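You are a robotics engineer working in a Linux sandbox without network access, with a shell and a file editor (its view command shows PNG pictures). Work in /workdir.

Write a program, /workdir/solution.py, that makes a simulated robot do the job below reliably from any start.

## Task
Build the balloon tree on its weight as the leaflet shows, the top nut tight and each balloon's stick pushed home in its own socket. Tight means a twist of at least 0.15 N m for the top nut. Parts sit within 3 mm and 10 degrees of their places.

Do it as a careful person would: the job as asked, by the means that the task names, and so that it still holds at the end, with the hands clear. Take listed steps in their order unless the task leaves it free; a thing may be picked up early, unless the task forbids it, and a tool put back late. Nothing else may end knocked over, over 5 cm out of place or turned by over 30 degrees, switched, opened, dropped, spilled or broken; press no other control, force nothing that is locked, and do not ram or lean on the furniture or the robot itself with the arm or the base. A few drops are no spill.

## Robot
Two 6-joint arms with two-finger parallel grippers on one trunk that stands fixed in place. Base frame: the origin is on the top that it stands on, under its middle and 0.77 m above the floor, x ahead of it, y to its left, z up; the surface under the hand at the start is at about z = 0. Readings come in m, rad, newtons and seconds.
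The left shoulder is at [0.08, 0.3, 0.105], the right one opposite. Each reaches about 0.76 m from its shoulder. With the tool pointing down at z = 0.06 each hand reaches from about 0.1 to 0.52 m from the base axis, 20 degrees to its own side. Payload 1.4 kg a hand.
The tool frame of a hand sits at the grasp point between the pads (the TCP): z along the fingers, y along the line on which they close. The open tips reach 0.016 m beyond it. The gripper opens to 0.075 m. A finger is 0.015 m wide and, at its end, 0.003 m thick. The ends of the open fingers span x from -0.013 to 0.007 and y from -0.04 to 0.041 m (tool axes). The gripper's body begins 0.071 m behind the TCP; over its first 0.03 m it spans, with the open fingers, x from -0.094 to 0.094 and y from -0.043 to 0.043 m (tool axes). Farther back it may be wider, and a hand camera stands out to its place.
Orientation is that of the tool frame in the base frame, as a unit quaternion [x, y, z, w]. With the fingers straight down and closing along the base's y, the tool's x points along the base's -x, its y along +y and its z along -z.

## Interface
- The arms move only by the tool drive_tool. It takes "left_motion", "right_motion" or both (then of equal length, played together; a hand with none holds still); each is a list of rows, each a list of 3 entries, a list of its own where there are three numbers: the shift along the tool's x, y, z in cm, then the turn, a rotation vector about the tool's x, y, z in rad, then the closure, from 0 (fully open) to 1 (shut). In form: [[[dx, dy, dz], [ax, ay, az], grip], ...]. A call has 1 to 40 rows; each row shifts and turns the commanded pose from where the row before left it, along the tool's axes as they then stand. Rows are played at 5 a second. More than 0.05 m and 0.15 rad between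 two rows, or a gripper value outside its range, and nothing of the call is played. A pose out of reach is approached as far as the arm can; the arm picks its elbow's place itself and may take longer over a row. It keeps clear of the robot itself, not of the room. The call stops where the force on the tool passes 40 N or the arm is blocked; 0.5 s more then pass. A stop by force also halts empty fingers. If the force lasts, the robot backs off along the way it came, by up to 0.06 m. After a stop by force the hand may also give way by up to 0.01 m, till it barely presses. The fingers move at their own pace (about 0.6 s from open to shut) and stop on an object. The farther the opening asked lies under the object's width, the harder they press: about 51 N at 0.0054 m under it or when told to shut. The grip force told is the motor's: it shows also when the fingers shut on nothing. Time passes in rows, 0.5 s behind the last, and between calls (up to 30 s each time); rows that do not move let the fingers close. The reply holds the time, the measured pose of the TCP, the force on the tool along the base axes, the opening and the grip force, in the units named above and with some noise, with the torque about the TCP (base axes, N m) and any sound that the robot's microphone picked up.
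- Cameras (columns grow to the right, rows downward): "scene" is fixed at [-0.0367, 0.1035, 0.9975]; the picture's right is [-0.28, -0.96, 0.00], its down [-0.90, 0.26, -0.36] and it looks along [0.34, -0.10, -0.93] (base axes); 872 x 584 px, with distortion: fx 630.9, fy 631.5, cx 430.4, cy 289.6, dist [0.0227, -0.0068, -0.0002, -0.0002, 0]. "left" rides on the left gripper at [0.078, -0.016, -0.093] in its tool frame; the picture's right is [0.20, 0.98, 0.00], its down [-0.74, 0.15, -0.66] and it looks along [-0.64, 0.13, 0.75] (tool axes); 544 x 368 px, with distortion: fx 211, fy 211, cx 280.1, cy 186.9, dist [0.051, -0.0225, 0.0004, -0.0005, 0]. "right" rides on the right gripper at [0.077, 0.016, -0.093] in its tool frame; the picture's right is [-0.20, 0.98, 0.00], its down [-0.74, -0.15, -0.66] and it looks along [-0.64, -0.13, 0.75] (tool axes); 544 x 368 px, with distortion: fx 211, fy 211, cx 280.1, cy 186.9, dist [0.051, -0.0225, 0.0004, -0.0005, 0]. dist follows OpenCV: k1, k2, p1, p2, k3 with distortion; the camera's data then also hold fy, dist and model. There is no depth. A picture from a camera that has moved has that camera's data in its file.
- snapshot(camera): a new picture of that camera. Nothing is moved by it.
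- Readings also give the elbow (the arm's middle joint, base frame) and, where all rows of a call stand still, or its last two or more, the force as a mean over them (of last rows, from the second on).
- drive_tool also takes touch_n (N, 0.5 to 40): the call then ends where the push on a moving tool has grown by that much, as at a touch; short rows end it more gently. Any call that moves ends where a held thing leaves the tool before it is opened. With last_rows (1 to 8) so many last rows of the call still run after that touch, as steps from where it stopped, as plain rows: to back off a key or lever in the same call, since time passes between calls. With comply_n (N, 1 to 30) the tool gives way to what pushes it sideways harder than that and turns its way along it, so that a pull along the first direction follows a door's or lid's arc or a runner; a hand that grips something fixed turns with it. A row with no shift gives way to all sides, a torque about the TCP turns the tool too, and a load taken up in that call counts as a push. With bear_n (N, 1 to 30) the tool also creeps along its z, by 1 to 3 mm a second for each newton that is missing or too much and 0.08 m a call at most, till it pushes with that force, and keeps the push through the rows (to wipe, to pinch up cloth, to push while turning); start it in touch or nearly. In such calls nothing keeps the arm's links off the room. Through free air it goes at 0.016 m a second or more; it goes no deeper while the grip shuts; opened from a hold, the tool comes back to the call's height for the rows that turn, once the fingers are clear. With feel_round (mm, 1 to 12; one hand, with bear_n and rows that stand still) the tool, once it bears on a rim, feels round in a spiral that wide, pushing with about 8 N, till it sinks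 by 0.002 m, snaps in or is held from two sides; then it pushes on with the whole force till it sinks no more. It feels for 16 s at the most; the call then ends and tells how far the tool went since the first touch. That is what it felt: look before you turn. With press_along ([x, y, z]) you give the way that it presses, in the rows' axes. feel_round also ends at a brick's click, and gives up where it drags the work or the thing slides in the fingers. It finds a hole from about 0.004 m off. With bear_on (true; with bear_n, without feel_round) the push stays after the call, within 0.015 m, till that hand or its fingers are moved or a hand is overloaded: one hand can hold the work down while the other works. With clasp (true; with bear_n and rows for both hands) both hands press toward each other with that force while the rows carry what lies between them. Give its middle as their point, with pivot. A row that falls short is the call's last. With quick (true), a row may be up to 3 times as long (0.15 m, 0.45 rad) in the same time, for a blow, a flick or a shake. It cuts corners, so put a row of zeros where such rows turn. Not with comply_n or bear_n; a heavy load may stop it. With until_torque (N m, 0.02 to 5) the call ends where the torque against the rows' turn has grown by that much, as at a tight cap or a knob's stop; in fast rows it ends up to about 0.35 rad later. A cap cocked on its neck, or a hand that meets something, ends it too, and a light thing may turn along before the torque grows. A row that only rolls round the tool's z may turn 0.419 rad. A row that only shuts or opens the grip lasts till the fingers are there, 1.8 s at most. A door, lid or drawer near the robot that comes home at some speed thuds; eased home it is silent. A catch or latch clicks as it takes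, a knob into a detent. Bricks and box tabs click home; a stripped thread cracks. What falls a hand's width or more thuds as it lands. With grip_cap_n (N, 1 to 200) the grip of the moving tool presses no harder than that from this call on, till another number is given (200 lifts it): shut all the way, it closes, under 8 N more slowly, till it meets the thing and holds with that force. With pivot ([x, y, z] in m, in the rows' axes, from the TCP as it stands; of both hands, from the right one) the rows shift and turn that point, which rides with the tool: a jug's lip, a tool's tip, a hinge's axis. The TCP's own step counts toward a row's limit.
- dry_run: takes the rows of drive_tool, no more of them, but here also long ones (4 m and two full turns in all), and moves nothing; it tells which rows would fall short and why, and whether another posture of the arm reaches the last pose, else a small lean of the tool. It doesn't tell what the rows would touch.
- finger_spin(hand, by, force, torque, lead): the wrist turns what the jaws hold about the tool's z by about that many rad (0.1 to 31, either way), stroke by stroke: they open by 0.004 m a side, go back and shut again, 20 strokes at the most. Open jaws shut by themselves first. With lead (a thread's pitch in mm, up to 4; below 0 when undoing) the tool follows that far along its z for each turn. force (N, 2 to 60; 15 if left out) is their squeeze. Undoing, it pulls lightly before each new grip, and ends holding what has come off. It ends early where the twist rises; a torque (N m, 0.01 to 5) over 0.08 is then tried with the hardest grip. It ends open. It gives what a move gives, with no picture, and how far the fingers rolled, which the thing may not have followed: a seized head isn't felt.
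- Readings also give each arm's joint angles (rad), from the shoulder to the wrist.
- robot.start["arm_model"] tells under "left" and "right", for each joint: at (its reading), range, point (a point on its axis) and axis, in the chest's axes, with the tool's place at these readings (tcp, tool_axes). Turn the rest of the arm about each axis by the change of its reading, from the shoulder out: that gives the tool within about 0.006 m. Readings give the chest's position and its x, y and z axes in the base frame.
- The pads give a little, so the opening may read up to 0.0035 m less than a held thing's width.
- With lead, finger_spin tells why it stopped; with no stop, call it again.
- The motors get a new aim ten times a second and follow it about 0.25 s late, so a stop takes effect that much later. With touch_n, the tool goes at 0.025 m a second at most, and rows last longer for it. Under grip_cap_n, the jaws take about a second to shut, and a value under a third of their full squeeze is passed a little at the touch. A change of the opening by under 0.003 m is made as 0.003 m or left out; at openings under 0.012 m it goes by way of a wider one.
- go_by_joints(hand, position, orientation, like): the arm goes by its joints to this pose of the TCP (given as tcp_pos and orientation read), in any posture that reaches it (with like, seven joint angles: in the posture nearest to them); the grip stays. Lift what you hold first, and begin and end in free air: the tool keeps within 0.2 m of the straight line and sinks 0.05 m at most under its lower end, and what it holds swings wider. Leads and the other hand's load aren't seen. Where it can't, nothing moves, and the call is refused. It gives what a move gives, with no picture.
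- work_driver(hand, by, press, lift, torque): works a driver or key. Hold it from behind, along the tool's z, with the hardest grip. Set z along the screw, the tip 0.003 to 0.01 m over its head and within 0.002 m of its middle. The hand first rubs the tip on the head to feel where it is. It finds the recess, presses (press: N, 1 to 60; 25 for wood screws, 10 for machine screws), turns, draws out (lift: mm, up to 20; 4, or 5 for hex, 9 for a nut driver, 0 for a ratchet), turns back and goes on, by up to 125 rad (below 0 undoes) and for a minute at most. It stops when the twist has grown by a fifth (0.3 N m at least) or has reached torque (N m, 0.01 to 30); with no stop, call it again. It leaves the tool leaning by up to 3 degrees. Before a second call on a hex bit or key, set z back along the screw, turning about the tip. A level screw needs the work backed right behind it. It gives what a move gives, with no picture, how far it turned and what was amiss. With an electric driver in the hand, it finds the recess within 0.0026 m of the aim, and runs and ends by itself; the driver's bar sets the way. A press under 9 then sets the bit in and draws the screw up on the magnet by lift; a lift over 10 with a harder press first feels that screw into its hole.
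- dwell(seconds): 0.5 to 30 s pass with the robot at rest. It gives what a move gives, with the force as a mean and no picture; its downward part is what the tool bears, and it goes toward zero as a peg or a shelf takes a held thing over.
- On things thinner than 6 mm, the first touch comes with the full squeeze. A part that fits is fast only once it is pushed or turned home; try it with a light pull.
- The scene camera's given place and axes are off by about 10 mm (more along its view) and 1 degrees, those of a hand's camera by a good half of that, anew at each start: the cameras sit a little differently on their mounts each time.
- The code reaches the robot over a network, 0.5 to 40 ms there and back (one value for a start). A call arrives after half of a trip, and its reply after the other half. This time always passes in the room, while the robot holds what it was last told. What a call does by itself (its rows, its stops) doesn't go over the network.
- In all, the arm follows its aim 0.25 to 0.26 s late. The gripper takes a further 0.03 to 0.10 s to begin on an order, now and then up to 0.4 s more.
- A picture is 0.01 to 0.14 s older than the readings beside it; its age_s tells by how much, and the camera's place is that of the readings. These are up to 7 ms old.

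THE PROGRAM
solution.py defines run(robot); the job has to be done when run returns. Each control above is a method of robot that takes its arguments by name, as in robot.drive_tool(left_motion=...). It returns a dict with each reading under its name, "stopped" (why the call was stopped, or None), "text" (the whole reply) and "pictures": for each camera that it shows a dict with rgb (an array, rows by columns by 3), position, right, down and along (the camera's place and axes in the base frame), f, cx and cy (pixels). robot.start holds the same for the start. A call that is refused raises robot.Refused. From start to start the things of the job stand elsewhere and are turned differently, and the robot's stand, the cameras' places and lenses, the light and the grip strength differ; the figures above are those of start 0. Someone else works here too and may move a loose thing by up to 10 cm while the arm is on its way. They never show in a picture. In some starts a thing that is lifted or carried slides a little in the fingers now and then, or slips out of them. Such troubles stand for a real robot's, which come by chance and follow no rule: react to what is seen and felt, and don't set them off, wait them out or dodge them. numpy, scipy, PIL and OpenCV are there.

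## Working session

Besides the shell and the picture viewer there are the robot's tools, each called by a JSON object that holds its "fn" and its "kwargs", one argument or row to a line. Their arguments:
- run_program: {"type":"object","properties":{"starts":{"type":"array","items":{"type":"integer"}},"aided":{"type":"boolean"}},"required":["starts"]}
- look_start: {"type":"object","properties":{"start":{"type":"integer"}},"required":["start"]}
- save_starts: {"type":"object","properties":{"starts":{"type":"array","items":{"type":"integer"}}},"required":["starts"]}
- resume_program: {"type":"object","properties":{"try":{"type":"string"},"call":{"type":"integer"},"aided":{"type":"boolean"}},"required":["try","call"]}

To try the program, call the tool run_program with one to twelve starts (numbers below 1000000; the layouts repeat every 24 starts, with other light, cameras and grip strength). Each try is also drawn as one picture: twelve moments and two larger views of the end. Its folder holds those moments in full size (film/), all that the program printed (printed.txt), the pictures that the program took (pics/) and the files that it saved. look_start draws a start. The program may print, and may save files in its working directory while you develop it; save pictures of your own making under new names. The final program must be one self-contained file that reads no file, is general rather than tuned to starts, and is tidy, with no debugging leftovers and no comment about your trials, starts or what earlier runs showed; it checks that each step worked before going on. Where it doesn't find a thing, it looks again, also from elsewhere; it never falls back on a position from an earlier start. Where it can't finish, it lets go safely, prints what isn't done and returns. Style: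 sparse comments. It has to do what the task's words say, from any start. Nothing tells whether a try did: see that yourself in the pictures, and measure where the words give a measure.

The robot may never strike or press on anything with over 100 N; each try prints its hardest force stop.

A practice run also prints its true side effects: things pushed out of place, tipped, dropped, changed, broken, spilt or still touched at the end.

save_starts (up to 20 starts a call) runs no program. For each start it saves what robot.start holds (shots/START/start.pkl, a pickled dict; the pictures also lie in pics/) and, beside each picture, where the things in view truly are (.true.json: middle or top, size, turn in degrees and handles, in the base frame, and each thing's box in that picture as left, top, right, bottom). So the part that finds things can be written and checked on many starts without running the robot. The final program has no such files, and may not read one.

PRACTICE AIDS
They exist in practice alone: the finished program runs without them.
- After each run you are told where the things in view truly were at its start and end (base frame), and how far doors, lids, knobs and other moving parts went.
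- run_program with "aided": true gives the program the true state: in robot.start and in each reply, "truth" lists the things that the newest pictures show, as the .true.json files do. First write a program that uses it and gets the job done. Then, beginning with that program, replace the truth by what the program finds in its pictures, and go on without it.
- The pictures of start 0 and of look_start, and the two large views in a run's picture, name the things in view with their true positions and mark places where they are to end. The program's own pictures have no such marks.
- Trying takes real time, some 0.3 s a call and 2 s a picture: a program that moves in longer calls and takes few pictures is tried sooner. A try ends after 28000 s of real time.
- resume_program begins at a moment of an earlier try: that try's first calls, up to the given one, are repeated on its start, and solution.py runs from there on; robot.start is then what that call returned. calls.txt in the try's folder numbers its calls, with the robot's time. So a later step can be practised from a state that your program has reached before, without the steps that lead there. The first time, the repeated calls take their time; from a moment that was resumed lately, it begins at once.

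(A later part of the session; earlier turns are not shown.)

```bash
cd /workdir && cat src/j_watch.py src/k_job.py
```

```text
# ---------------------------------------------------------------- keeping track of things

SURVEY = np.array([[0.32, -0.25, 1.96, 1.33, 0.91, 1.94], [-0.84, -0.1, 1.82, 1.28, 0.76, 1.89], [0.39, -0.32, 1.73, 1.45, 1.61, 0.79],
                   [0.6, -0.02, 1.57, 1.16, 2.18, 1.93], [1.29, -0.39, 1.76, 1.45, 1.79, 0.88], HOME, [0.04, -0.53, 1.87, 1.32, 1.49, -1.4],
                   [0.65, -0.17, 1.85, 1.37, 2.21, -1.9], [1.26, -0.53, 2.15, 1.32, 2.35, -1.4], [-0.74, -0.21, 1.62, 1.43, 1.5, -1.79]])
WEIGHT_ROOM = limb(drum(0.1, 0, 0.1, 0.13, 8))
ON_ROD = ('sleeve', 'hub4', 'hub2')
STAR = np.vstack([np.zeros(3), np.eye(3), -np.eye(3)])


def attitudes_of_tool(hand, toward, n):
    """Random turns of the tool, of the kind that the arm can take up near a point."""
    q = RNG.uniform([-0.6, 0, 0, 1.1, 0.35, -1.9], [0.6, 0, 0, 3.3, 2.8, 1.9], (n, 6))
    q[:, 0] += heading(apply(mirrored(hand, pose(None, -BASE)), toward) * [1, -1 if hand == 'left' else 1, 1])
    return fk(hand, q)[:, :3, :3]


def sharpness(eye, point, axis):
    """How well a picture from the eye pins the point down in each direction; a stick along the axis shows little along itself."""
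    v = unit(point - eye)
    along = axis - (v @ axis)[..., None] * v
    blind = 0.95 * v[..., None] * v[..., None, :] + 0.75 * along[..., None] * along[..., None, :]
    return (np.eye(3) - blind) / np.maximum(norm(point - eye), 0.11)[..., None, None] ** 2


def seen_share(eye, point, bodies, size):
    P = point + 0.4 * size * STAR + size * unit(eye - point)
    hidden = np.zeros(len(P), bool)
    for shape, T in bodies:
        hidden |= shape.hides((eye - T[:3, 3]) @ T[:3, :3], (P - T[:3, 3]) @ T[:3, :3])
    return 1 - hidden.mean()


class Watcher(Rig):
    """Finds the things, and checks on them."""

    def sweep(self, hand, postures):
        aims = [self.arms[hand].aim]
        for q in postures:
            aims += eased(hand, aims[-1], q, 1)
        if self.play(hand, aims[1:] + aims[-1:])['stopped']:
            raise Setback('the %s arm was held up' % hand)

    def survey(self):
        for hand in HANDS:
            self.sweep(hand, [HOME, PARK])
        scene = self.snap('scene')
        for _ in range(3):
            shots = [scene]
            for hand in HANDS:
                for q in SURVEY:
                    self.sweep(hand, [q])
                    shots.append(self.snap(hand))
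                self.sweep(hand, [PARK])
            scene = self.snap('scene')
            if not changed(shots[0], scene):
                break
        self.gains = read_table(self.world, shots)
        self.block, self.board, self.weight, self.leaflet = self.world.things
        for thing in self.world.things:
            thing.sure = True
        self.gather(shots)

    def parts(self, kinds=NEEDED):
        return [thing for thing in self.world.things if thing.kind in kinds]

    def tree(self):
        return [thing for thing in self.world.things if self.weight in (thing, thing.parent)]

    def missing(self):
        return {kind: n - len(self.parts([kind])) for kind, n in NEEDED.items() if len(self.parts([kind])) < n}

    def gather(self, shots, wanted=None, **region):
        """Add those of the missing parts to the world that the shots show."""
        known, found = self.bodies(HANDS), []
        for kind, _, T, sigma in find_parts(wanted or self.missing(), shots, known, known[:2], **region):
            found.append(self.world.add(kind, T, np.zeros(6)))
            self.world.reset(found[-1], None, T, doubt(kind, T, sigma / 2))
            found[-1].sure = kind in BALLOONS and T[2, 2] > 0.95
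        return found

    def lose(self, thing):
        self.world.things.remove(thing)

    def look(self, cameras, things=()):
        return self.heed(self.study([self.snap(camera) for camera in cameras], things))

    def heed(self, lost):
        for thing in lost:
            thing.sure = False
        if self.weight in lost:
            raise Setback('the weight is not where it was')
        return lost

    def study(self, shots, things):
        """Refine the estimate; gives the things that the shots don't show where they should be."""
        things = list(dict.fromkeys([*things, self.block, self.board, *self.tree()]))
        memo, lost = self.world.memo(), []
        while True:
            things = [thing for thing in things if thing not in lost and thing.parent not in lost]
            edges = self.world.absorb(shots, things)
            for thing in things:
                own = [e for (_, key), e in edges.items() if key is thing]
                thing.seen, thing.agreement = sum(e.count for e in own), agreement(own)
            amiss = [t for t in things if t.seen > 25 and t.agreement < 0.2 * t.seen / (t.seen + 20)
                     and not (t.parent is self.weight and t.kind in ON_ROD)]
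            if not amiss:
                return lost
            lost += amiss
            self.world.recall(memo)

    def eye(self, hand):
        return (self.tool(hand) @ self.world.mount[hand])[:3, 3]

    def vantage(self, hand, point, eyes=(), keep_off=(), facing=None, axis=np.zeros(3)):
        """A posture from which the hand's camera adds most to what the eyes see of the point, or None."""
        n, mount, here = 4000, self.world.mount[hand], self.posture(hand)
        room, bodies = self.room(hand, gap=NARROW), self.bodies((hand,))
        room.bodies += keep_off
        known = sum(sharpness(eye, point, axis) for eye in eyes) + np.eye(3)
        size = 0.013 if axis.any() else 0.022

        def best(q):
            C = room.tool(q) @ mount
            x, y, z = apply(inv(C), point[None])[:, 0].T
            ok = (np.abs(x) < 0.75 * z) & (-y > 0.1 * z) & (-y < 0.6 * z) & (z > 0.1) & (room.margin(q) > 0.15) & (q[:, 0] < 1.9)
            ok[ok] = room.clearance(q[ok]) > 0.018
            q, places = q[ok], C[ok, :3, 3]
            blur = np.sum(np.linalg.inv(known + sharpness(places, point, axis)) * (np.eye(3) - 0.9 * np.outer(axis, axis)), (1, 2))
            cost = np.log(blur) + np.minimum(norm(q - here), 0.1) + 0.06 * norm(q - here)
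            targets = np.broadcast_to(point, places.shape)
            if facing is not None:
                along = unit(places - point) @ facing
                cost = cost - 3 * np.log(np.minimum(np.abs(along) / norm(facing), 0.8) + 0.05)
                targets = point + np.sign(along)[:, None] * facing
            return q[sorted(np.argsort(cost)[:50], key=lambda i: cost[i] - 3 * seen_share(places[i], targets[i], bodies, size))[:6]]

        ray = unit(np.c_[RNG.uniform(-0.7, 0.7, n), RNG.uniform(-0.55, -0.15, n), np.ones(n)])
        spot = apply(mount, ray * RNG.uniform(0.13, 0.38, (n, 1)))
        R = attitudes_of_tool(hand, point, n)
        q, margin = room.solve(pose(R, point - (R @ spot[..., None])[..., 0]))
        q = best(np.vstack([here, q[margin > 0.15]]))
        for spread in (0.15, 0.07):
            q = best(np.vstack([q, np.repeat(q, 60, 0) + RNG.normal(size=(60 * len(q), 6)) * spread * [0.5, 1, 1, 1, 1, 2]]))
        return q[0] if len(q) else None

    def observe(self, hand, point, *arguments, **options):
        """Bring the hand's camera to a vantage, if there is one."""
        q = self.vantage(hand, point, *arguments, **options)
        if q is not None:
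            if self.arms[hand].gap > NARROW + 0.004:
                self.set_gap(hand, NARROW)
            self.travel(hand, q)
        return q is not None

    def close_up(self, point, shots, facing=None):
        """One more shot of a point, by the nearer hand if it can."""
        for hand in HANDS[::1 if point[1] > 0 else -1]:
            if not self.held(hand) and self.observe(hand, point, [shot.C[:3, 3] for shot in shots], facing=facing):
                return [self.snap(hand)]
        return []

    def examine(self, thing):
        """Look at a loose part from close by, and fit it afresh."""
        point, shots = apply(thing.T, heart_of(thing.kind)), []
        for _ in range(2):
            shots += self.close_up(point, shots)
        self.study(shots, [])
        self.lose(thing)
        found = self.gather(shots + [self.snap('scene')], {thing.kind: 1}, low=point[:2] - 0.12, high=point[:2] + 0.12)
        if not found:
            raise Setback('the %s is not where it was' % thing.kind)
        thing = found[0]
        self.study(shots, found)
        for _ in range(4 if thing.kind == 'nut' else 0):
            vote = socket_side(thing.T, shots, self.bodies((*HANDS, thing)))
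            if vote < 0:
                self.world.reset(thing, None, thing.T @ pose(rx(PI)), self.world.cov[thing.at, thing.at].diagonal() * np.eye(6))
            if abs(vote) > 0.25:
                break
            shots = self.close_up(thing.T[:3, 3], shots, thing.T[:3, 2] * NUT / 2) + shots
            self.study(shots[:1], found)
        thing.sure = True

    def tour(self):
        """Shots of the whole table, taken with heed to what stands on it."""
        shots = []
        for hand in HANDS:
            self.travel(hand, PARK)
        for hand in HANDS:
            for q in SURVEY:
                if self.room(hand).clearance(q)[0] > 0.03:
                    self.travel(hand, q)
                    shots.append(self.snap(hand))
            self.travel(hand, PARK)
        return shots + [self.snap('scene')]

    def locate(self, base):
        """Make sure of where the weight or a board stands; tells whether it has moved."""
        before = base.T
        riders = [t for t in self.parts() if t.parent is None and floor_height(apply(t.T, heart_of(t.kind)), [(base.shape, before)]) > 0]
        for attempt in range(3):
            shots = self.tour() if attempt == 2 else [self.snap(camera) for camera in ('scene', *HANDS)]
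            if base in self.study(shots, []) or base.seen < 40:
                near = np.linspace(-0.12, 0.12, 9)
                T = find_standing(base.kind, shots, before[0, 3] + near, before[1, 3] + near, heading(before[:3, 0]) + 5 * near)[0]
                self.world.reset(base, None, T, np.diag(np.square([0.008, 0.008, 0, 0, 0, 0.06])))
                if base in self.study(shots, []) or base.agreement < 0.3:
                    base.T = before
                    self.unknown = [(WEIGHT_ROOM, before)] * (base is self.weight)
                    for hand in HANDS:
                        self.travel(hand, PARK)
                    continue
            self.unknown, base.sure = [], True
            moved = differ(base.kind, before, base.T, 0.006, 0.05)
            for thing in riders * moved:
                T = base.T @ inv(before) @ thing.T
                self.world.reset(thing, None, T, doubt(thing.kind, T, SEATED / 2))
            return moved
        raise Setback('the %s cannot be found' % base.kind)

    def take_stock(self):
        """Check on all loose parts, and look for the missing ones."""
        shots = self.tour()
        for thing in self.study(shots, [thing for thing in self.parts() if thing.parent is None]):
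            if thing.kind in NEEDED and thing.parent is None:
                self.lose(thing)
        self.gather(shots)


# ---------------------------------------------------------------- handling things

TIP = np.array([0.001, 0, 0.016])
GRIPPED = np.array([0.0015, 0.0005, 0.0015, 0.03, 0.07, 0.04])
SLIDE = np.array([0.001, 0.0003, 0.001, 0.015, 0.04, 0.02])
NUDGED = np.diag(np.square([0.001, 0.001, 0, 0, 0, 0.012]))


def in_hand_doubt(T, sigma):
    """Covariance of a held thing's pose, from spreads along the tool's axes about the TCP."""
    A = adjoint(inv(T))
    return A @ np.diag(np.square(sigma)) @ A.T


class Handler(Watcher):
    """Takes things, carries them and lets them go."""

    def take_options(self, hand, thing):
        room = self.room(hand, (OTHER[hand], thing), laden=False)
        return rated(room, self.where(thing) @ symmetries(thing.kind), grasps(thing.kind), taking)

    def reach(self, hand, T, **options):
        self.travel(hand, self.room(hand).solve(T)[0], **options)

    def grip(self, hand, thing, grasp, S, cameras, squeeze=200):
        """From in front of the thing: look, go in and shut the fingers. S is the symmetry under which the grasp is meant."""
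        for back in (APPROACH / 2, 0):
            if thing in self.look(cameras, [thing]):
                raise Setback('the %s is not where it was' % thing.kind)
            self.glide(hand, backed(self.where(thing) @ S @ grasp.G, back))
        self.servo(hand, self.where(thing) @ S @ grasp.G, within=0.0012, lever=0.035, tries=2)
        if not -0.0045 < self.set_gap(hand, 0, grip_cap_n=squeeze) - grasp.width < 0.004:
            thing.sure = False
            self.set_gap(hand, grasp.opening, grip_cap_n=200)
            self.retreat(hand, APPROACH / 2)
            raise Setback('the fingers did not shut on the %s' % thing.kind)
        T = inv(self.tool(hand)) @ self.where(thing)
        spot = T @ S @ grasp.spot
        axis = spot[:3, 2] * [1, 0, 1]
        side = np.sign(spot[1, 1]) * EY if thing.shape.fold and grasp.name in ('body', 'rod') else spot[:3, 1]
        T = pose(frame(axis, np.cross(side, axis)), spot[:3, 3] * [1, 0, 1]) @ inv(spot) @ T
        self.world.reset(thing, hand, T, in_hand_doubt(T, GRIPPED))

    def take(self, hand, thing, grasp, T, squeeze=200):
        S = inv(self.where(thing)) @ T
        self.make_room(hand, [tool for tool, _, _ in taking(T, grasp.G, grasp)])
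        if self.room(hand, gap=grasp.opening).clearance(self.posture(hand))[0] < 0.005:
            self.travel(hand, PARK)
        self.set_gap(hand, grasp.opening)
        self.reach(hand, backed(T @ grasp.G, APPROACH))
        self.grip(hand, thing, grasp, S, [hand], squeeze)

    def fetch(self, hand, thing, grasp, T):
        """Pick a part up. A peg is drawn from its hole with a light grip: cocked, it would take the board along."""
        foot = apply(T, [0, 0, thing.shape.corners[:, 2].min()])
        slab = next((slab for slab in (self.block, self.board) if floor_height(foot, [(slab.shape, slab.T)]) > 0), None)
        stuck_in = slab and foot[2] < slab.shape.corners[:, 2].max() - 0.008 and T[2, 2] > 0.95
        self.take(hand, thing, grasp, T, 6 if stuck_in else 200)
        start = self.tool(hand)
        self.glide(hand, shifted(start, LIFT * EZ), 0.005)
        short = LIFT - (self.tool(hand) - start)[2, 3]
        self.set_gap(hand, 0, grip_cap_n=200)
        if slab:
            self.world.loosen(slab, NUDGED)
        try:
            self.check_load(hand, [hand])
        finally:
            if stuck_in and self.arms[hand].gap > 0.002 and (short > 0.008 or slab.seen > 10 and slab.agreement < 0.08):
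                self.glide(hand, start, 0.004)
                self.release(hand, grasp.opening)
                self.retreat(hand)
                self.world.loosen(slab, 9 * NUDGED)
                thing.sure = slab.sure = False
                raise Setback('the %s is jammed in the %s' % (thing.kind, slab.kind))

    def check_load(self, hand, cameras, shots=()):
        """See how the thing lies in the fingers now."""
        thing = self.held(hand)
        if self.arms[hand].gap > 0.002:
            shots, before, fits = [*shots, *map(self.snap, cameras)], self.world.memo(), []
            for scale in (1, 5):
                self.world.recall(before)
                self.world.loosen(thing, in_hand_doubt(thing.T, scale * SLIDE))
                lost = self.study(shots, [thing])
                fits.append((thing.agreement - 0.01 * scale, lost, self.world.memo()))
                if thing.agreement > 0.35 or thing.seen < 25:
                    break
            _, lost, memo = max(fits, key=lambda fit: fit[0])
            self.world.recall(memo)
            if thing not in self.heed(lost):
                return
        thing.sure = False
        raise Setback('the %s is not in the fingers as it was' % thing.kind)

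    def release(self, hand, gap, parent=None):
        self.play(hand, [self.arms[hand].q])
        self.world.attach(self.held(hand), parent, self.stances())
        self.set_gap(hand, gap)

    def retreat(self, hand, distance=APPROACH):
        room, T = self.room(hand), self.tool(hand)
        ends = [backed(T, distance * share) for share in (1, 0.66, 0.4)]
        self.glide(hand, next((end for end in ends if room.solve(end)[1] > 0.02), ends[-1]))

    def relax(self, hand):
        """Take the commanded pose back to where the arm stands."""
        arm = self.arms[hand]
        q, T = arm.q, fk(hand, arm.q)
        self.call('go_by_joints', hand=hand, position=T[:3, 3].tolist(),
                  orientation=Rotation.from_matrix(T[:3, :3]).as_quat().tolist(), like=np.insert(q, 2, 0).tolist())
        arm.aim = q

    def holding(self, hand):
        """The grasp that the hand truly has."""
        return Grasp('held', np.eye(4), round(self.arms[hand].gap + 0.001, 4), 0, inv(self.held(hand).T))

    def meeting(self, thing, giver, first, second):
        """A pose of the thing in which it can pass from the giver's grasp to the other hand's, or None."""
        n, holds = 4000, {giver: first, OTHER[giver]: second}
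        spots = RNG.uniform([0.2, -0.32, 0.08], [0.48, 0.32, 0.34], (n, 3))
        T = pose(attitudes_of_tool(giver, spots.mean(0), n), spots) @ inv(first.G)
        rooms = {hand: self.room(hand, (*HANDS, thing), g.opening, False) for hand, g in holds.items()}
        for hand, g in holds.items():
            T = T[rooms[hand].solve(T @ g.G)[1] > 0.15]
        if not len(T):
            return None
        T, B = T[:250], shape_beads(thing.shape)
        ease = np.min([ease_of(rooms[hand], [(backed(T @ g.G, back), g.opening, 0.015) for back in (0, APPROACH)])
                       for hand, g in holds.items()], 0)
        ease[clearance_of(apply(T, B[:, :3]), B[:, 3], rooms[giver].bodies) < 0.025] = -1
        order = np.flatnonzero(ease > 0)
        for k in order[np.argsort(apply(T[order], heart_of(thing.kind)[None])[:, 0, 2] - ease[order])][:12]:
            at, off = ({hand: rooms[hand].solve(backed(T[k] @ g.G, back))[0] for hand, g in holds.items()} for back in (0, APPROACH))
            if min(rooms[hand].apart(mine[hand], rooms[OTHER[hand]], theirs[OTHER[hand]])
                   for hand in HANDS for mine, theirs in ((at, at), (at, off), (off, at))) > 0.03:
                return T[k]
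        return None

    def passes(self, thing, giver, firsts, seconds, tries):
        """Yields (first, second, pose) for handovers from one of the giver's rated grasps to one of the other hand's."""
        turns = symmetries(thing.kind)
        pairs = [(a, b, S) for a in firsts for b in seconds for S in turns[::max(len(turns) // 8, 1)]]
        pairs = [(a, b.turned(S), b) for a, b, S in (pairs[k] for k in RNG.permutation(len(pairs))[:900])]
        if not pairs:
            return
        room = hand_room(giver, [pair[:2] for pair in pairs])
        worth = np.array([firsts[a] + seconds[b] for a, _, b in pairs]) + 30 * np.minimum(room, 0.012) + 0.1 * RNG.random(len(pairs))
        for k in [k for k in np.argsort(-worth) if room[k] > 0.004][:tries]:
            T = self.meeting(thing, giver, *pairs[k][:2])
            if T is not None:
                yield pairs[k][0], pairs[k][1], T

    def hand_over(self, giver, grasp, T):
        thing, taker, opening = self.held(giver), OTHER[giver], self.holding(giver).opening
        self.make_room(giver, [T @ inv(thing.T)])
        self.reach(giver, T @ inv(thing.T))
        self.check_load(giver, [giver])
        self.set_gap(taker, grasp.opening)
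        self.reach(taker, backed(self.where(thing) @ grasp.G, APPROACH))
        self.check_load(giver, HANDS)
        self.grip(taker, thing, grasp, np.eye(4), HANDS)
        self.set_gap(giver, opening)
        self.retreat(giver)
        self.check_load(taker, HANDS)

    def set_down(self, hand, keep_off=()):
        """Lay what the hand holds on a free part of the table, as low as it goes."""
        thing, n = self.held(hand), 3000
        room = self.room(hand, (OTHER[hand],))
        spots = RNG.uniform([0.12, 0, 0], [0.48, 0.52, 0], (n, 3)) * [1, 1 if hand == 'left' else -1, 1]
        tools = pose(attitudes_of_tool(hand, [0.35, 0.3 if hand == 'left' else -0.3, 0], n), spots)
        B = np.vstack([room.beads, tool_beads(hand, self.holding(hand).opening)])
        tools[:, 2, 3] = 0.002 - (apply(tools, B[:, :3])[..., 2] - B[:, 3]).min(1)
        tools = tools[np.all([room.solve(T)[1] > 0.1 for T in (tools, shifted(tools, LIFT * EZ), backed(tools, APPROACH))], 0)]
        heights = apply(tools @ thing.T, heart_of(thing.kind)[None])[:, 0, 2]
        for T in tools[np.argsort(heights)]:
            P = apply(T @ thing.T, shape_beads(thing.shape)[:, :3])
            if (clearance_of(P, 0, room.bodies + list(keep_off), False) > 0.035
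                    and room.clearance(room.solve(shifted(T, 0.02 * EZ))[0])[0] > 0.02):
                self.make_room(hand, [T])
                self.reach(hand, shifted(T, LIFT * EZ))
                self.glide(hand, T, 0.004)
                self.release(hand, self.holding(hand).opening)
                self.retreat(hand)
                thing.sure = False
                return
        raise Setback('there is no room to lay the %s down' % thing.kind)

    def brace_poses(self, hand, point, keep_off):
        """Poses, in the weight's frame, in which the shut fingertips stand on its deck; best first."""
        n, W = 12000, self.weight.T
        R = attitudes_of_tool(hand, W[:3, 3], n)
        R = R[R[:, 2, 2] < -0.5]
        spots = apply(W, np.c_[RNG.uniform(-1, 1, (len(R), 2)) * [0.056, 0.061], np.full(len(R), DECK)])
        tools = pose(R, spots - R @ TIP)[norm(spots - W[:3, 3]) > 0.055]
        room = self.room(hand, (OTHER[hand],), gap=0)
        room.bodies += keep_off
        ease = ease_of(room, [(shifted(tools, 0.012 * EZ), 0, 0.006), (shifted(backed(tools, 0.03), 0.012 * EZ), 0, 0.01)])
        x, y, z = apply(inv(tools @ self.world.mount[hand]), point[None])[:, 0].T
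        worth = ease + 0.1 * ((np.abs(x) < z) & (y > -0.75 * z) & (y < 0.2 * z)) - 0.4 * tools[:, 2, 2]
        order = np.flatnonzero(ease > 0)
        return inv(W) @ tools[order[np.argsort(-worth[order])]]

    def brace(self, hand, G, force):
        """Hold the weight down with the fingertips."""
        self.set_gap(hand, 0.003)
        self.reach(hand, shifted(backed(self.weight.T @ G, 0.03), 0.012 * EZ))
        self.look([hand])
        self.glide(hand, shifted(self.weight.T @ G, 0.012 * EZ))
        self.glide(hand, self.weight.T @ G, 0.003)
        self.lean(hand, -force * EZ)

    def lean(self, hand, force):
        """Build up a force at the tool, from where it stands."""
        arm = self.arms[hand]
        effort = force @ jacobian(hand, self.posture(hand))[:3]
        goal = arm.q + effort * (1 / STIFFNESS + np.r_[0, FLEX])
        return self.play(hand, np.linspace(arm.aim, goal, 2 + int(np.abs(goal - arm.aim).max() / 0.03))[1:])
```

```bash
cd /workdir && cat src/l_plan.py src/m_build.py src/n_run.py
```

```text
# ---------------------------------------------------------------- deciding what to do next

NUT_GRIP = 0.145
EFFORTS = (False, 0, 14), (False, 0.001, 40), (True, 0, 14), (True, 0.002, 40)


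def eases(options):
    return {grasp: ease for grasp, (ease, _) in options.items()}


def over_nut(hand, W, rolls, tilt=0.0):
    """Tool poses that hold the nut from above, rolled clockwise by these angles."""
    spot = apply(W, [[0, 0, NUT_GRIP]])
    outward = heading(spot - BASE * [1, -1 if hand == 'left' else 1, 1])
    return pose(rz(outward) @ ry(PI - tilt) @ rz(rolls), spot)


def footprint_room(Ws, bodies):
    edge = np.linspace(-1, 1, 9)
    P = np.vstack([brick(0.065 * xs, 0.07 * ys, (0.008, 0.03)) for xs, ys in ((edge, edge[::8]), (edge[::8], edge), (edge[2::4], edge[2::4]))])
    return clearance_of(apply(Ws, P), 0, bodies, False)


class Planner(Handler):

    def __init__(self, robot):
        super().__init__(robot)
        self.placed, self.crowding = {}, {}
        self.any_spin, self.leeway, self.tries = EFFORTS[0]

    def open_places(self):
        """The places of the first step of the leaflet that isn't done."""
        rest = [place for place in PLACES if place not in self.placed]
        return [place for place in rest if place.step == rest[0].step]

    def site(self, place):
        """Where a place truly is."""
        if place.host in self.placed:
            return self.where(self.placed[place.host]) @ inv(place.host.T) @ place.T
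        return self.weight.T @ place.T

    def put_options(self, hand, place, candidates, but=(), leeway=0.0, filled=()):
        room = self.room(hand, (OTHER[hand], *but), laden=False)
        room.bodies += [(SHAPES[other.kind], self.site(other)) for other in filled]
        poses = self.site(place) @ symmetries(place.kind, self.any_spin and place.kind in SUNK)
        leeway += self.leeway
        if place.kind in BALLOONS:
            others = [(t.shape, self.where(t)) for t in self.parts(BALLOONS) if t not in but and t.parent not in HANDS] + FIXTURES
            P = shape_beads(SHAPES[place.kind])[:, :3]
            poses = poses[np.all([clearance_of(apply(raised(poses, up), P), 0, others) > need - leeway
                                  for up, need in ((0, 0.001), (place.depth + HOVER, 0.006))], 0)]
        return rated(room, poses, candidates, place.putting, leeway) if len(poses) and candidates else {}

    def way(self, place, thing, starts, hops, ends):
        """How to get to the place from one of each hand's rated grasps by so many handovers: (worth, hand, grasp, handover)."""
        if hops == 0:
            leeway = 0.003 if thing.parent else 0
            return [(starts[hand][grasp] + ease, hand, grasp, None) for hand in starts
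                    for grasp, ease in eases(self.put_options(hand, place, list(starts[hand]), (thing,), leeway)).items()]
        every = {grasp: grasp.merit for grasp in grasps(thing.kind)}
        if hops == 1:
            ends[place, thing] = {hand: eases(self.put_options(hand, place, list(every), (thing,))) for hand in HANDS}
        else:
            ends[place, thing] = {OTHER[hand]: {first: first.merit for first, _, _ in self.passes(
                thing, OTHER[hand], every, ends[place, thing][hand], 2 * self.tries)} for hand in starts}
        return [(starts[hand][first], hand, first, (second, T)) for hand in starts
                for first, second, T in islice(self.passes(thing, hand, starts[hand], ends[place, thing][OTHER[hand]], self.tries), 1)]

    def by_urgency(self, places):
        """The places in groups; those that their neighbours would close in come first."""
        if len(places) < 2 or places[0].kind not in BALLOONS:
            return [places]
        key = tuple(places)
        if key not in self.crowding:
            loose = [thing for thing in self.parts({place.kind for place in places}) if thing.parent is not self.weight]
            self.crowding = {key: {place: sum(max(ease - grasp.merit, 0) for hand in HANDS for grasp, ease in eases(self.put_options(
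                hand, place, grasps(place.kind), loose, filled=[other for other in places if other is not place])).items())
                for place in places}}
        room = self.crowding[key]
        return [[place] for place in sorted(places, key=room.get) if room[place] < 2.5] + [[place for place in places if room[place] >= 2.5]]

    def choose(self, places, things):
        """The next thing to move: (place, thing, hand, grasp, pose to take it at, handover), or None."""
        options = {thing: {thing.parent: {self.holding(thing.parent): (0, None)}} if thing.parent else
                   {hand: self.take_options(hand, thing) for hand in HANDS} for thing in things}
        starts = {thing: {hand: eases(own) for hand, own in options[thing].items() if own} for thing in things}
        self.any_spin, self.leeway, self.tries = EFFORTS[0]
        groups = self.by_urgency(places)
        for self.any_spin, self.leeway, self.tries in EFFORTS:
            for group in groups:
                ends = {}
                for hops in range(3):
                    plans = [(*plan, place, thing) for place in group for thing in things if thing.kind == place.kind and starts[thing]
                             for plan in self.way(place, thing, starts[thing], hops, ends)]
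                    if plans:
                        _, hand, grasp, handover, place, thing = max(plans, key=lambda plan: plan[0])
                        return place, thing, hand, grasp, options[thing][hand][grasp][1], handover
        return None

    def best_stand(self):
        """Where the weight should stand so that the arms reach all places."""
        W = self.weight.T
        grid = brick(np.arange(0.18, 0.33, 0.02), np.arange(-0.1, 0.11, 0.02), np.arange(24) * PI / 12)
        around = self.bodies((*HANDS, *self.tree()))
        Ws = pose(rz(grid[:, 2]), grid * [1, 1, 0])
        Ws = np.concatenate([[W], Ws[footprint_room(Ws, around + FIXTURES) > 0.012]])
        rooms = {hand: Room(hand, self.world, [], WIDE) for hand in HANDS}
        nut = np.max([rooms[hand].solve(over_nut(hand, Ws, np.array([-1.5, 0, 1.5])))[1].min(1) for hand in HANDS], 0)
        turn = np.abs(wrap(heading(Ws[:, :3, 0]) - heading(W[:3, 0])))
        worth = 4 * np.minimum(nut - 0.06, 0) - 0.06 * turn - 0.2 * norm(Ws[:, :3, 3] - W[:3, 3])
        cases = []
        for place in PLACES[::-1]:
            earlier = [other for other in PLACES if other.step < place.step]
            mates = [other for other in PLACES if other.step == place.step and other is not place]
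            cases.append([(place, filled, place.access(filled), toll) for filled, toll in ((earlier + mates, 0), (earlier, 0.5))[:1 + (place.step > 6)]])

        def reach(case, Ws):
            place, _, pairs, toll = case
            tools = np.array([[raised(T, up) @ grasp.G for up in (0, place.depth + HOVER)] for grasp, T in pairs])
            margins = np.hstack([room.solve(Ws[:, None, None] @ tools)[1].min(2) for room in rooms.values()])
            return np.clip(np.sort(margins, 1)[:, -4:].mean(1) - 0.1, -0.2, 0.2) * (1 - toll) - 0.05 * toll

        rough = worth.copy()
        for k, variants in enumerate(cases):
            alive = np.argsort(-rough)[:max(900 >> k // 2, 120)]
            rough[np.setdiff1d(np.arange(len(Ws)), alive)] = -99
            gain = np.max([reach(case, Ws[alive]) for case in variants if case[2]], 0)
            rough[alive] += gain + 3 * np.minimum(gain - 0.05, 0)

        def ease(case, W):
            place, filled, pairs, toll = case
            bodies = [(SHAPES['weight'], W)] + [(shape, W @ T) for shape, T in (other.body for other in filled)]
            bodies += self.bodies((*HANDS, *self.tree(), *self.parts({other.kind for other in PLACES if other.step <= place.step})))
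            found = [0, 0]
            for width in {grasp.width for grasp, _ in pairs}:
                group = [pair for pair in pairs if pair[0].width == width]
                stages = place.putting(W @ np.array([T for _, T in group]), np.array([grasp.G for grasp, _ in group]), group[0][0])
                for hand in HANDS:
                    found += list(ease_of(Room(hand, self.world, bodies, WIDE), stages))
            return np.mean(sorted(found)[-2:]) * (1 - toll)

        def free_way(goal):
            room = footprint_room(np.array([blend(W, goal, s) for s in np.linspace(0, 1, 12)]), around)
            return room.min() > min(room[0] - 0.002, 0.008)

        best = []
        for k in [0] + list(islice((k for k in np.argsort(-rough) if k and free_way(Ws[k])), 10)):
            each = [max(ease(case, Ws[k]) for case in variants) for variants in cases]
            best.append((worth[k] + min(each) + np.mean(each) + 0.05 * (k == 0), k, each))
        self.debug = best, Ws, nut
        return Ws[max(best)[1]]


# ---------------------------------------------------------------- building the tree

SEATED_ON = np.diag(np.square([0.0005, 0.0005, 0.002, 0.02, 0.02, 0.05]))
STROKE = 1.7


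class Builder(Planner):

    def __init__(self, robot):
        super().__init__(robot)
        self.stood = self.tight = self.done = False
        self.handovers = 0

    def stand_weight(self):
        """Drag the weight by its rod to where the tree can be built."""
        weight, goal = self.weight, self.best_stand()
        parts = [(thing.shape, thing.T) for thing in self.tree() if thing is not weight]
        free = [g for g in grasps('weight') for B in [tool_beads('left', g.opening)]
                if clearance_of(apply(g.G, B[:, :3]), B[:, 3], parts) > 0.003]
        for _ in range(5):
            W, options = weight.T, []
            if not free or not differ('weight', W, goal, 0.008, 0.07):
                break
            for share in (1, 0.8, 0.6, 0.45, 0.3):
                way = [blend(W, goal, s) for s in np.linspace(0, share, 6)]

                def dragging(T, G, grasp):
                    return taking(T, G, grasp)[:3] + [(at @ G, grasp.opening, 0.008) for at in way[1:]] + [
                        (backed(way[-1] @ G, 0.03), grasp.opening, 0.008)]

                options = [(ease - 3 * grasp.spot[2, 3], hand, grasp) for hand in HANDS for grasp, ease in eases(rated(
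                    self.room(hand, (OTHER[hand], weight)), W[None], free, dragging)).items()]
                if options:
                    break
            if not options:
                break
            _, hand, grasp = max(options, key=lambda option: option[0])
            self.make_room(hand, [at @ grasp.G for at in way])
            self.take(hand, weight, grasp, W)
            try:
                self.glide(hand, way[-1] @ inv(weight.T), 0.004, force=4 * EZ, about=weight.T)
            finally:
                self.release(hand, grasp.opening)
                T = pose(rz(heading(weight.T[:3, 0])), apply(weight.T, grasp.spot[:3, 3]) * [1, 1, 0])
                self.world.reset(weight, None, T, np.diag(np.square([0.005, 0.005, 0, 0, 0, 0.06])))
            self.retreat(hand)
            self.look([hand, 'scene'])
        self.stood = True

    def offset(self, thing, place, S):
        """How far the thing's lower end lies beside its way in, and how far above its seat."""
        D = inv(self.site(place) @ S) @ self.where(thing)
        bottom = thing.shape.corners[:, 2].min()
        return norm(apply(D, [0, 0, bottom])[:2]), D[2, 3]

    def measure(self, hand, place, S):
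        """See the held thing over its place from two sides; gives the cameras that go on watching."""
        thing, other, room = self.held(hand), OTHER[hand], self.room(hand)
        seat, grasp = self.site(place) @ S, self.holding(hand)
        keep_off = [(thing.shape, seat)] + [body for tool, _, _ in place.putting(seat, grasp.G, grasp) for body in arm_bodies(
            room.stand @ links(hand, room.solve(tool)[0]), grasp.opening)]
        point = apply(raised(seat, place.depth + HOVER / 2), [0, 0, thing.shape.corners[:, 2].min()])
        shots = []
        for _ in range(2):
            if self.observe(other, point, [shot.C[:3, 3] for shot in shots], keep_off, axis=seat[:3, 2]):
                shots.append(self.snap(other))
        self.world.loosen(self.weight, NUDGED)
        self.check_load(hand, [hand], shots)
        return HANDS if shots else [hand]

    def line_up(self, hand, place, S, cameras):
        """Bring the thing to just over its place."""
        thing = self.held(hand)
        tip = [0, 0, thing.shape.corners[:, 2].min()]
        for attempt, up in enumerate((0.004, 0.003, 0.003)):
            goal = raised(self.site(place) @ S, place.depth + up)
            if attempt == 0:
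                self.glide(hand, goal @ inv(thing.T), 0.004)
            self.servo(hand, goal @ inv(thing.T), apply(thing.T, tip), goal[:3, 2], 0.0007, 0.016, 5)
            if thing in self.look(cameras, [thing]):
                raise Setback('the %s is not in the fingers as it was' % thing.kind)
            if self.offset(thing, place, S)[0] < 0.0007:
                break

    def sink(self, hand, place, S, up, jiggles):
        """Lower the thing along its way to so far above its seat, jiggling it if it catches."""
        thing, seat = self.held(hand), self.site(place) @ S
        self.glide(hand, raised(seat, up - 0.001) @ inv(thing.T), 0.002 if up > place.depth - 0.02 else 0.005)
        for reach in (0.001, 0.0016, 0.0022)[:jiggles]:
            height = self.offset(thing, place, S)[1]
            if height < up + 0.003:
                break
            a = np.arange(1, 21) * PI / 5
            shifts = np.c_[np.cos(a), np.sin(a), 0 * a] * (reach * np.minimum(np.minimum(a, a[-1] - a) / 1.5, 1))[:, None]
            path = raised(seat, height - 0.006) @ pose(rz(30 * reach * np.sin(0.75 * a)), shifts) @ inv(thing.T)
            self.follow(hand, self.room(hand).solve(path)[0])
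            self.glide(hand, raised(seat, max(up - 0.001, height - 0.012)) @ inv(thing.T), 0.002)
        return self.offset(thing, place, S)[1] < up + 0.003

    def slide_home(self, hand, place, S, cameras):
        thing = self.held(hand)
        for up in sorted({max(place.depth - down, place.rest) for down in (0.008, 0.018, 1)}, reverse=True):
            if not self.sink(hand, place, S, up, 3 if thing.kind in ON_ROD else 1):
                return False
        if place is not TOP_NUT:
            seat = self.site(place) @ S
            self.glide(hand, raised(seat, -0.002) @ inv(thing.T), force=-4 * seat[:3, 2])
            self.play(hand, [self.arms[hand].q])
        self.world.loosen(self.weight, NUDGED)
        self.check_load(hand, cameras)
        beside, height = self.offset(thing, place, S)
        return beside < 0.003 and abs(height - place.rest) < (0.0035 if thing.kind in BALLOONS else 0.0022)

    def put(self, hand, place):
        thing, grasp = self.held(hand), self.holding(hand)
        T = self.put_options(hand, place, [grasp], leeway=0.003)[grasp][1]
        S, tools = inv(self.site(place)) @ T, [stage[0] for stage in place.putting(T, grasp.G, grasp)]
        self.make_room(hand, tools)
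        self.reach(hand, tools[2])
        for _ in range(3):
            cameras = self.measure(hand, place, S)
            grasp = self.holding(hand)
            if not self.put_options(hand, place, [grasp], leeway=0.005):
                raise Setback('the %s has slid in the fingers' % thing.kind)
            seated = False
            try:
                self.line_up(hand, place, S, cameras)
                seated = self.slide_home(hand, place, S, cameras)
            finally:
                if not seated:
                    self.glide(hand, raised(self.site(place) @ S, place.depth + HOVER) @ inv(thing.T), 0.004)
                    self.world.loosen(self.weight, 4 * NUDGED)
            if seated:
                break
        else:
            raise Setback('the %s does not go in' % place.name)
        seat = inv(self.weight.T) @ raised(self.site(place) @ (S if thing.kind in SUNK else np.eye(4)), place.rest)
        self.release(hand, grasp.width + 0.008)
        self.world.reset(thing, self.weight, seat, SEATED_ON)
        self.placed[place] = thing
        self.retreat(hand, 0.03)
        self.world.loosen(self.weight, NUDGED)
        self.look(cameras, [thing])

    def turn_nut(self, hand, tilt, roll, **options):
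        """Roll the hand about the nut; gives the twist that the wrist reads at the end."""
        here = over_nut(hand, self.weight.T, np.zeros(1), tilt)[0]
        start = heading(here[:3, :3].T @ self.tool(hand)[:3, 0])
        rolls = np.linspace(start, roll, int(abs(roll - start) / 0.12) + 2)[1:]
        reading = self.follow(hand, self.room(hand).solve(over_nut(hand, self.weight.T, rolls, tilt))[0], **options)
        if reading['stopped']:
            raise Setback('the %s hand was held up at the nut' % hand)
        return reading[hand + '_wrist_torque'][2]

    def tighten(self, hand, idle):
        """Wind the arm up against the nut; true if the nut bears the twist."""
        arm = self.arms[hand]
        self.set_gap(hand, 0, grip_cap_n=40)
        step, borne = np.linalg.solve(jacobian(hand, self.posture(hand)), [0, 0, 0, 0, 0, -0.02]), []
        for _ in range(16):
            borne.append(self.play(hand, [arm.aim + step])[hand + '_wrist_torque'][2] - idle)
            if len(borne) > 1 and min(borne[-2:]) > 0.24:
                break
        self.play(hand, [arm.q])
        return min(borne[-2:]) > 0.24

    def screw_nut(self):
        nut, W, rolls = self.placed[TOP_NUT], self.weight.T, np.linspace(-STROKE, STROKE + 0.3, 9)
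        rooms = {hand: self.room(hand, (OTHER[hand], nut), 0.04) for hand in HANDS}
        for tilt, hand in ((tilt, hand) for tilt in np.arange(0, 0.16, 0.02) for hand in HANDS):
            q, margin = rooms[hand].solve(over_nut(hand, W, rolls, tilt))
            if margin.min() > 0.02 and rooms[hand].clearance(q).min() > 0:
                sweep = [body for at in q for body in arm_bodies(rooms[hand].stand @ links(hand, at), 0.04)]
                braces = self.brace_poses(OTHER[hand], self.where(nut)[:3, 3], sweep)
                if len(braces):
                    break
        else:
            raise Setback('the nut cannot be turned here')
        other = OTHER[hand]
        self.travel(hand, PARK)
        try:
            self.brace(other, braces[0], 12)
            self.set_gap(hand, 0.04)
            self.reach(hand, shifted(over_nut(hand, W, np.zeros(1), tilt + 0.2)[0], 0.035 * EZ))
            self.look([hand])
            self.glide(hand, over_nut(hand, self.weight.T, np.zeros(1), tilt)[0], 0.004)
            self.tight = self.run_nut(hand, tilt)
        finally:
            self.set_gap(hand, 0.04, grip_cap_n=200)
            self.lean(other, np.zeros(3))
        self.turn_nut(hand, tilt, 0)
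        self.glide(hand, shifted(over_nut(hand, self.weight.T, np.zeros(1), tilt + 0.2)[0], 0.035 * EZ))
        self.glide(other, shifted(self.tool(other), 0.012 * EZ))
        self.retreat(other, 0.03)
        for thing in self.parts(SOCKETS):
            self.world.loosen(thing, np.diag(np.square([0, 0, 0, 0, 0, 0.06])))
        self.world.loosen(nut, SEATED_ON)
        self.look(HANDS)
        self.tight &= self.offset(nut, TOP_NUT, np.eye(4))[1] < 0.003
        if not self.tight:
            raise Setback('the nut is not tight')

    def run_nut(self, hand, tilt):
        """Screw the nut down stroke by stroke, with a grip that slips before the thread is overloaded."""
        nut, idle = self.placed[TOP_NUT], [0.1]
        for _ in range(20):
            self.turn_nut(hand, tilt, -STROKE)
            self.servo(hand, over_nut(hand, self.weight.T, np.array([-STROKE]), tilt)[0], within=0.001, tries=2)
            if abs(self.set_gap(hand, 0, grip_cap_n=20) - 0.025) > 0.003:
                raise Setback('the fingers did not shut on the nut')
            for roll in np.linspace(-STROKE, STROKE, 2 if nut.T[2, 3] > TOP_NUT.T[2, 3] + 0.003 else 5)[1:]:
                twist_read = self.turn_nut(hand, tilt, roll)
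                if twist_read < np.median(idle) + 0.08:
                    idle.append(twist_read)
                elif self.tighten(hand, np.median(idle)):
                    nut.T = pose(nut.T[:3, :3], TOP_NUT.T[:3, 3])
                    return True
                else:
                    break
            self.set_gap(hand, 0.04)
            nut.T = shifted(nut.T, -min(0.0006, nut.T[2, 3] - TOP_NUT.T[2, 3]) * EZ)
        return False

    def inspect(self, place):
        """Look closely at a part of the tree; if it isn't in its place, it counts as missing."""
        thing, shots = self.placed[place], []
        for _ in range(2):
            shots += self.close_up(apply(self.where(thing), heart_of(thing.kind)), shots)
        self.world.loosen(self.weight, NUDGED)
        self.world.loosen(thing, np.diag(np.square([0.001, 0.001, 0.003, 0.04, 0.04, 0.3])))
        if thing in self.heed(self.study(shots, [thing])):
            del self.placed[place]
            self.lose(thing)
            raise Setback('the %s is not in its place' % place.name)
        thing.sure = True

    def look_over(self):
        shots = []
        for hand in HANDS:
            if self.observe(hand, apply(self.weight.T, [0, 0, 0.13]), [shot.C[:3, 3] for shot in shots]):
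                shots.append(self.snap(hand))
            self.travel(hand, PARK)
        self.heed(self.study(shots + [self.snap('scene')], []))
        self.done = all(thing.sure for thing in self.placed.values())

    def advance(self):
        """Do the next thing that the leaflet asks for."""
        held = [thing for thing in self.parts() if thing.parent in HANDS]
        if not held:
            self.handovers = 0
            self.look(['scene'])
            for slab in (self.block, self.board):
                if not slab.sure:
                    self.locate(slab)
            for place, thing in self.placed.items():
                if not thing.sure:
                    return self.inspect(place)
        if not self.stood and not held:
            return self.stand_weight()
        if TOP_NUT in self.placed and not self.tight:
            return self.screw_nut()
        places = self.open_places()
        if not places:
            return self.look_over()
        things = held or [thing for thing in self.parts({place.kind for place in places}) if thing.parent is None]
        if not things:
            raise Setback('the %s cannot be found' % places[0].name)
        unsure = [thing for thing in things if not thing.sure and not held]
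        if unsure:
            return self.examine(unsure[0])
        plan = self.handovers < 5 and self.choose(places, things)
        if not plan:
            things[0].sure = False
            raise Setback('no way was found to bring the %s in' % ' or the '.join(place.name for place in places))
        place, thing, hand, grasp, T, handover = plan
        if not held:
            self.fetch(hand, thing, grasp, T)
        elif handover:
            self.handovers += 1
            self.hand_over(hand, *handover)
        else:
            self.put(hand, place)

    def recover(self):
        """After a setback: unload the arms, and find out how things stand."""
        for hand in HANDS:
            self.relax(hand)
            if self.held(hand) and self.arms[hand].gap < 0.002:
                self.lose(self.held(hand))
        if self.locate(self.weight):
            self.stood = False
        for hand in HANDS:
            if self.held(hand) and not self.held(hand).sure:
                self.set_down(hand)
        if self.missing() and not any(map(self.held, HANDS)):
            self.take_stock()

    def build(self):
        troubled, setbacks, placed = False, 0, 0
        while not self.done and setbacks < 10:
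            try:
                if troubled:
                    self.recover()
                troubled = False
                self.advance()
            except (Setback, self.robot.Refused) as trouble:
                print('Setback:', trouble)
                troubled, setbacks = True, setbacks + 1
            if len(self.placed) > placed:
                setbacks, placed = 0, len(self.placed)

    def stand_down(self):
        """Lay down what is held, and take the hands away."""
        for hand in HANDS:
            try:
                if self.held(hand):
                    self.set_down(hand)
                self.travel(hand, PARK)
            except (Setback, self.robot.Refused) as trouble:
                print('Setback:', trouble)

    def undone(self):
        return [place.name for place in PLACES if place not in self.placed] + ['tightening of the nut'] * (not self.tight)


def run(robot):
    job = Builder(robot)
    try:
        job.survey()
    except (Setback, robot.Refused) as trouble:
        print('Setback:', trouble)
    else:
        job.build()
    job.stand_down()
    print('Not done: %s.' % ', '.join(job.undone()) if job.undone() else 'The balloon tree is built.')
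```

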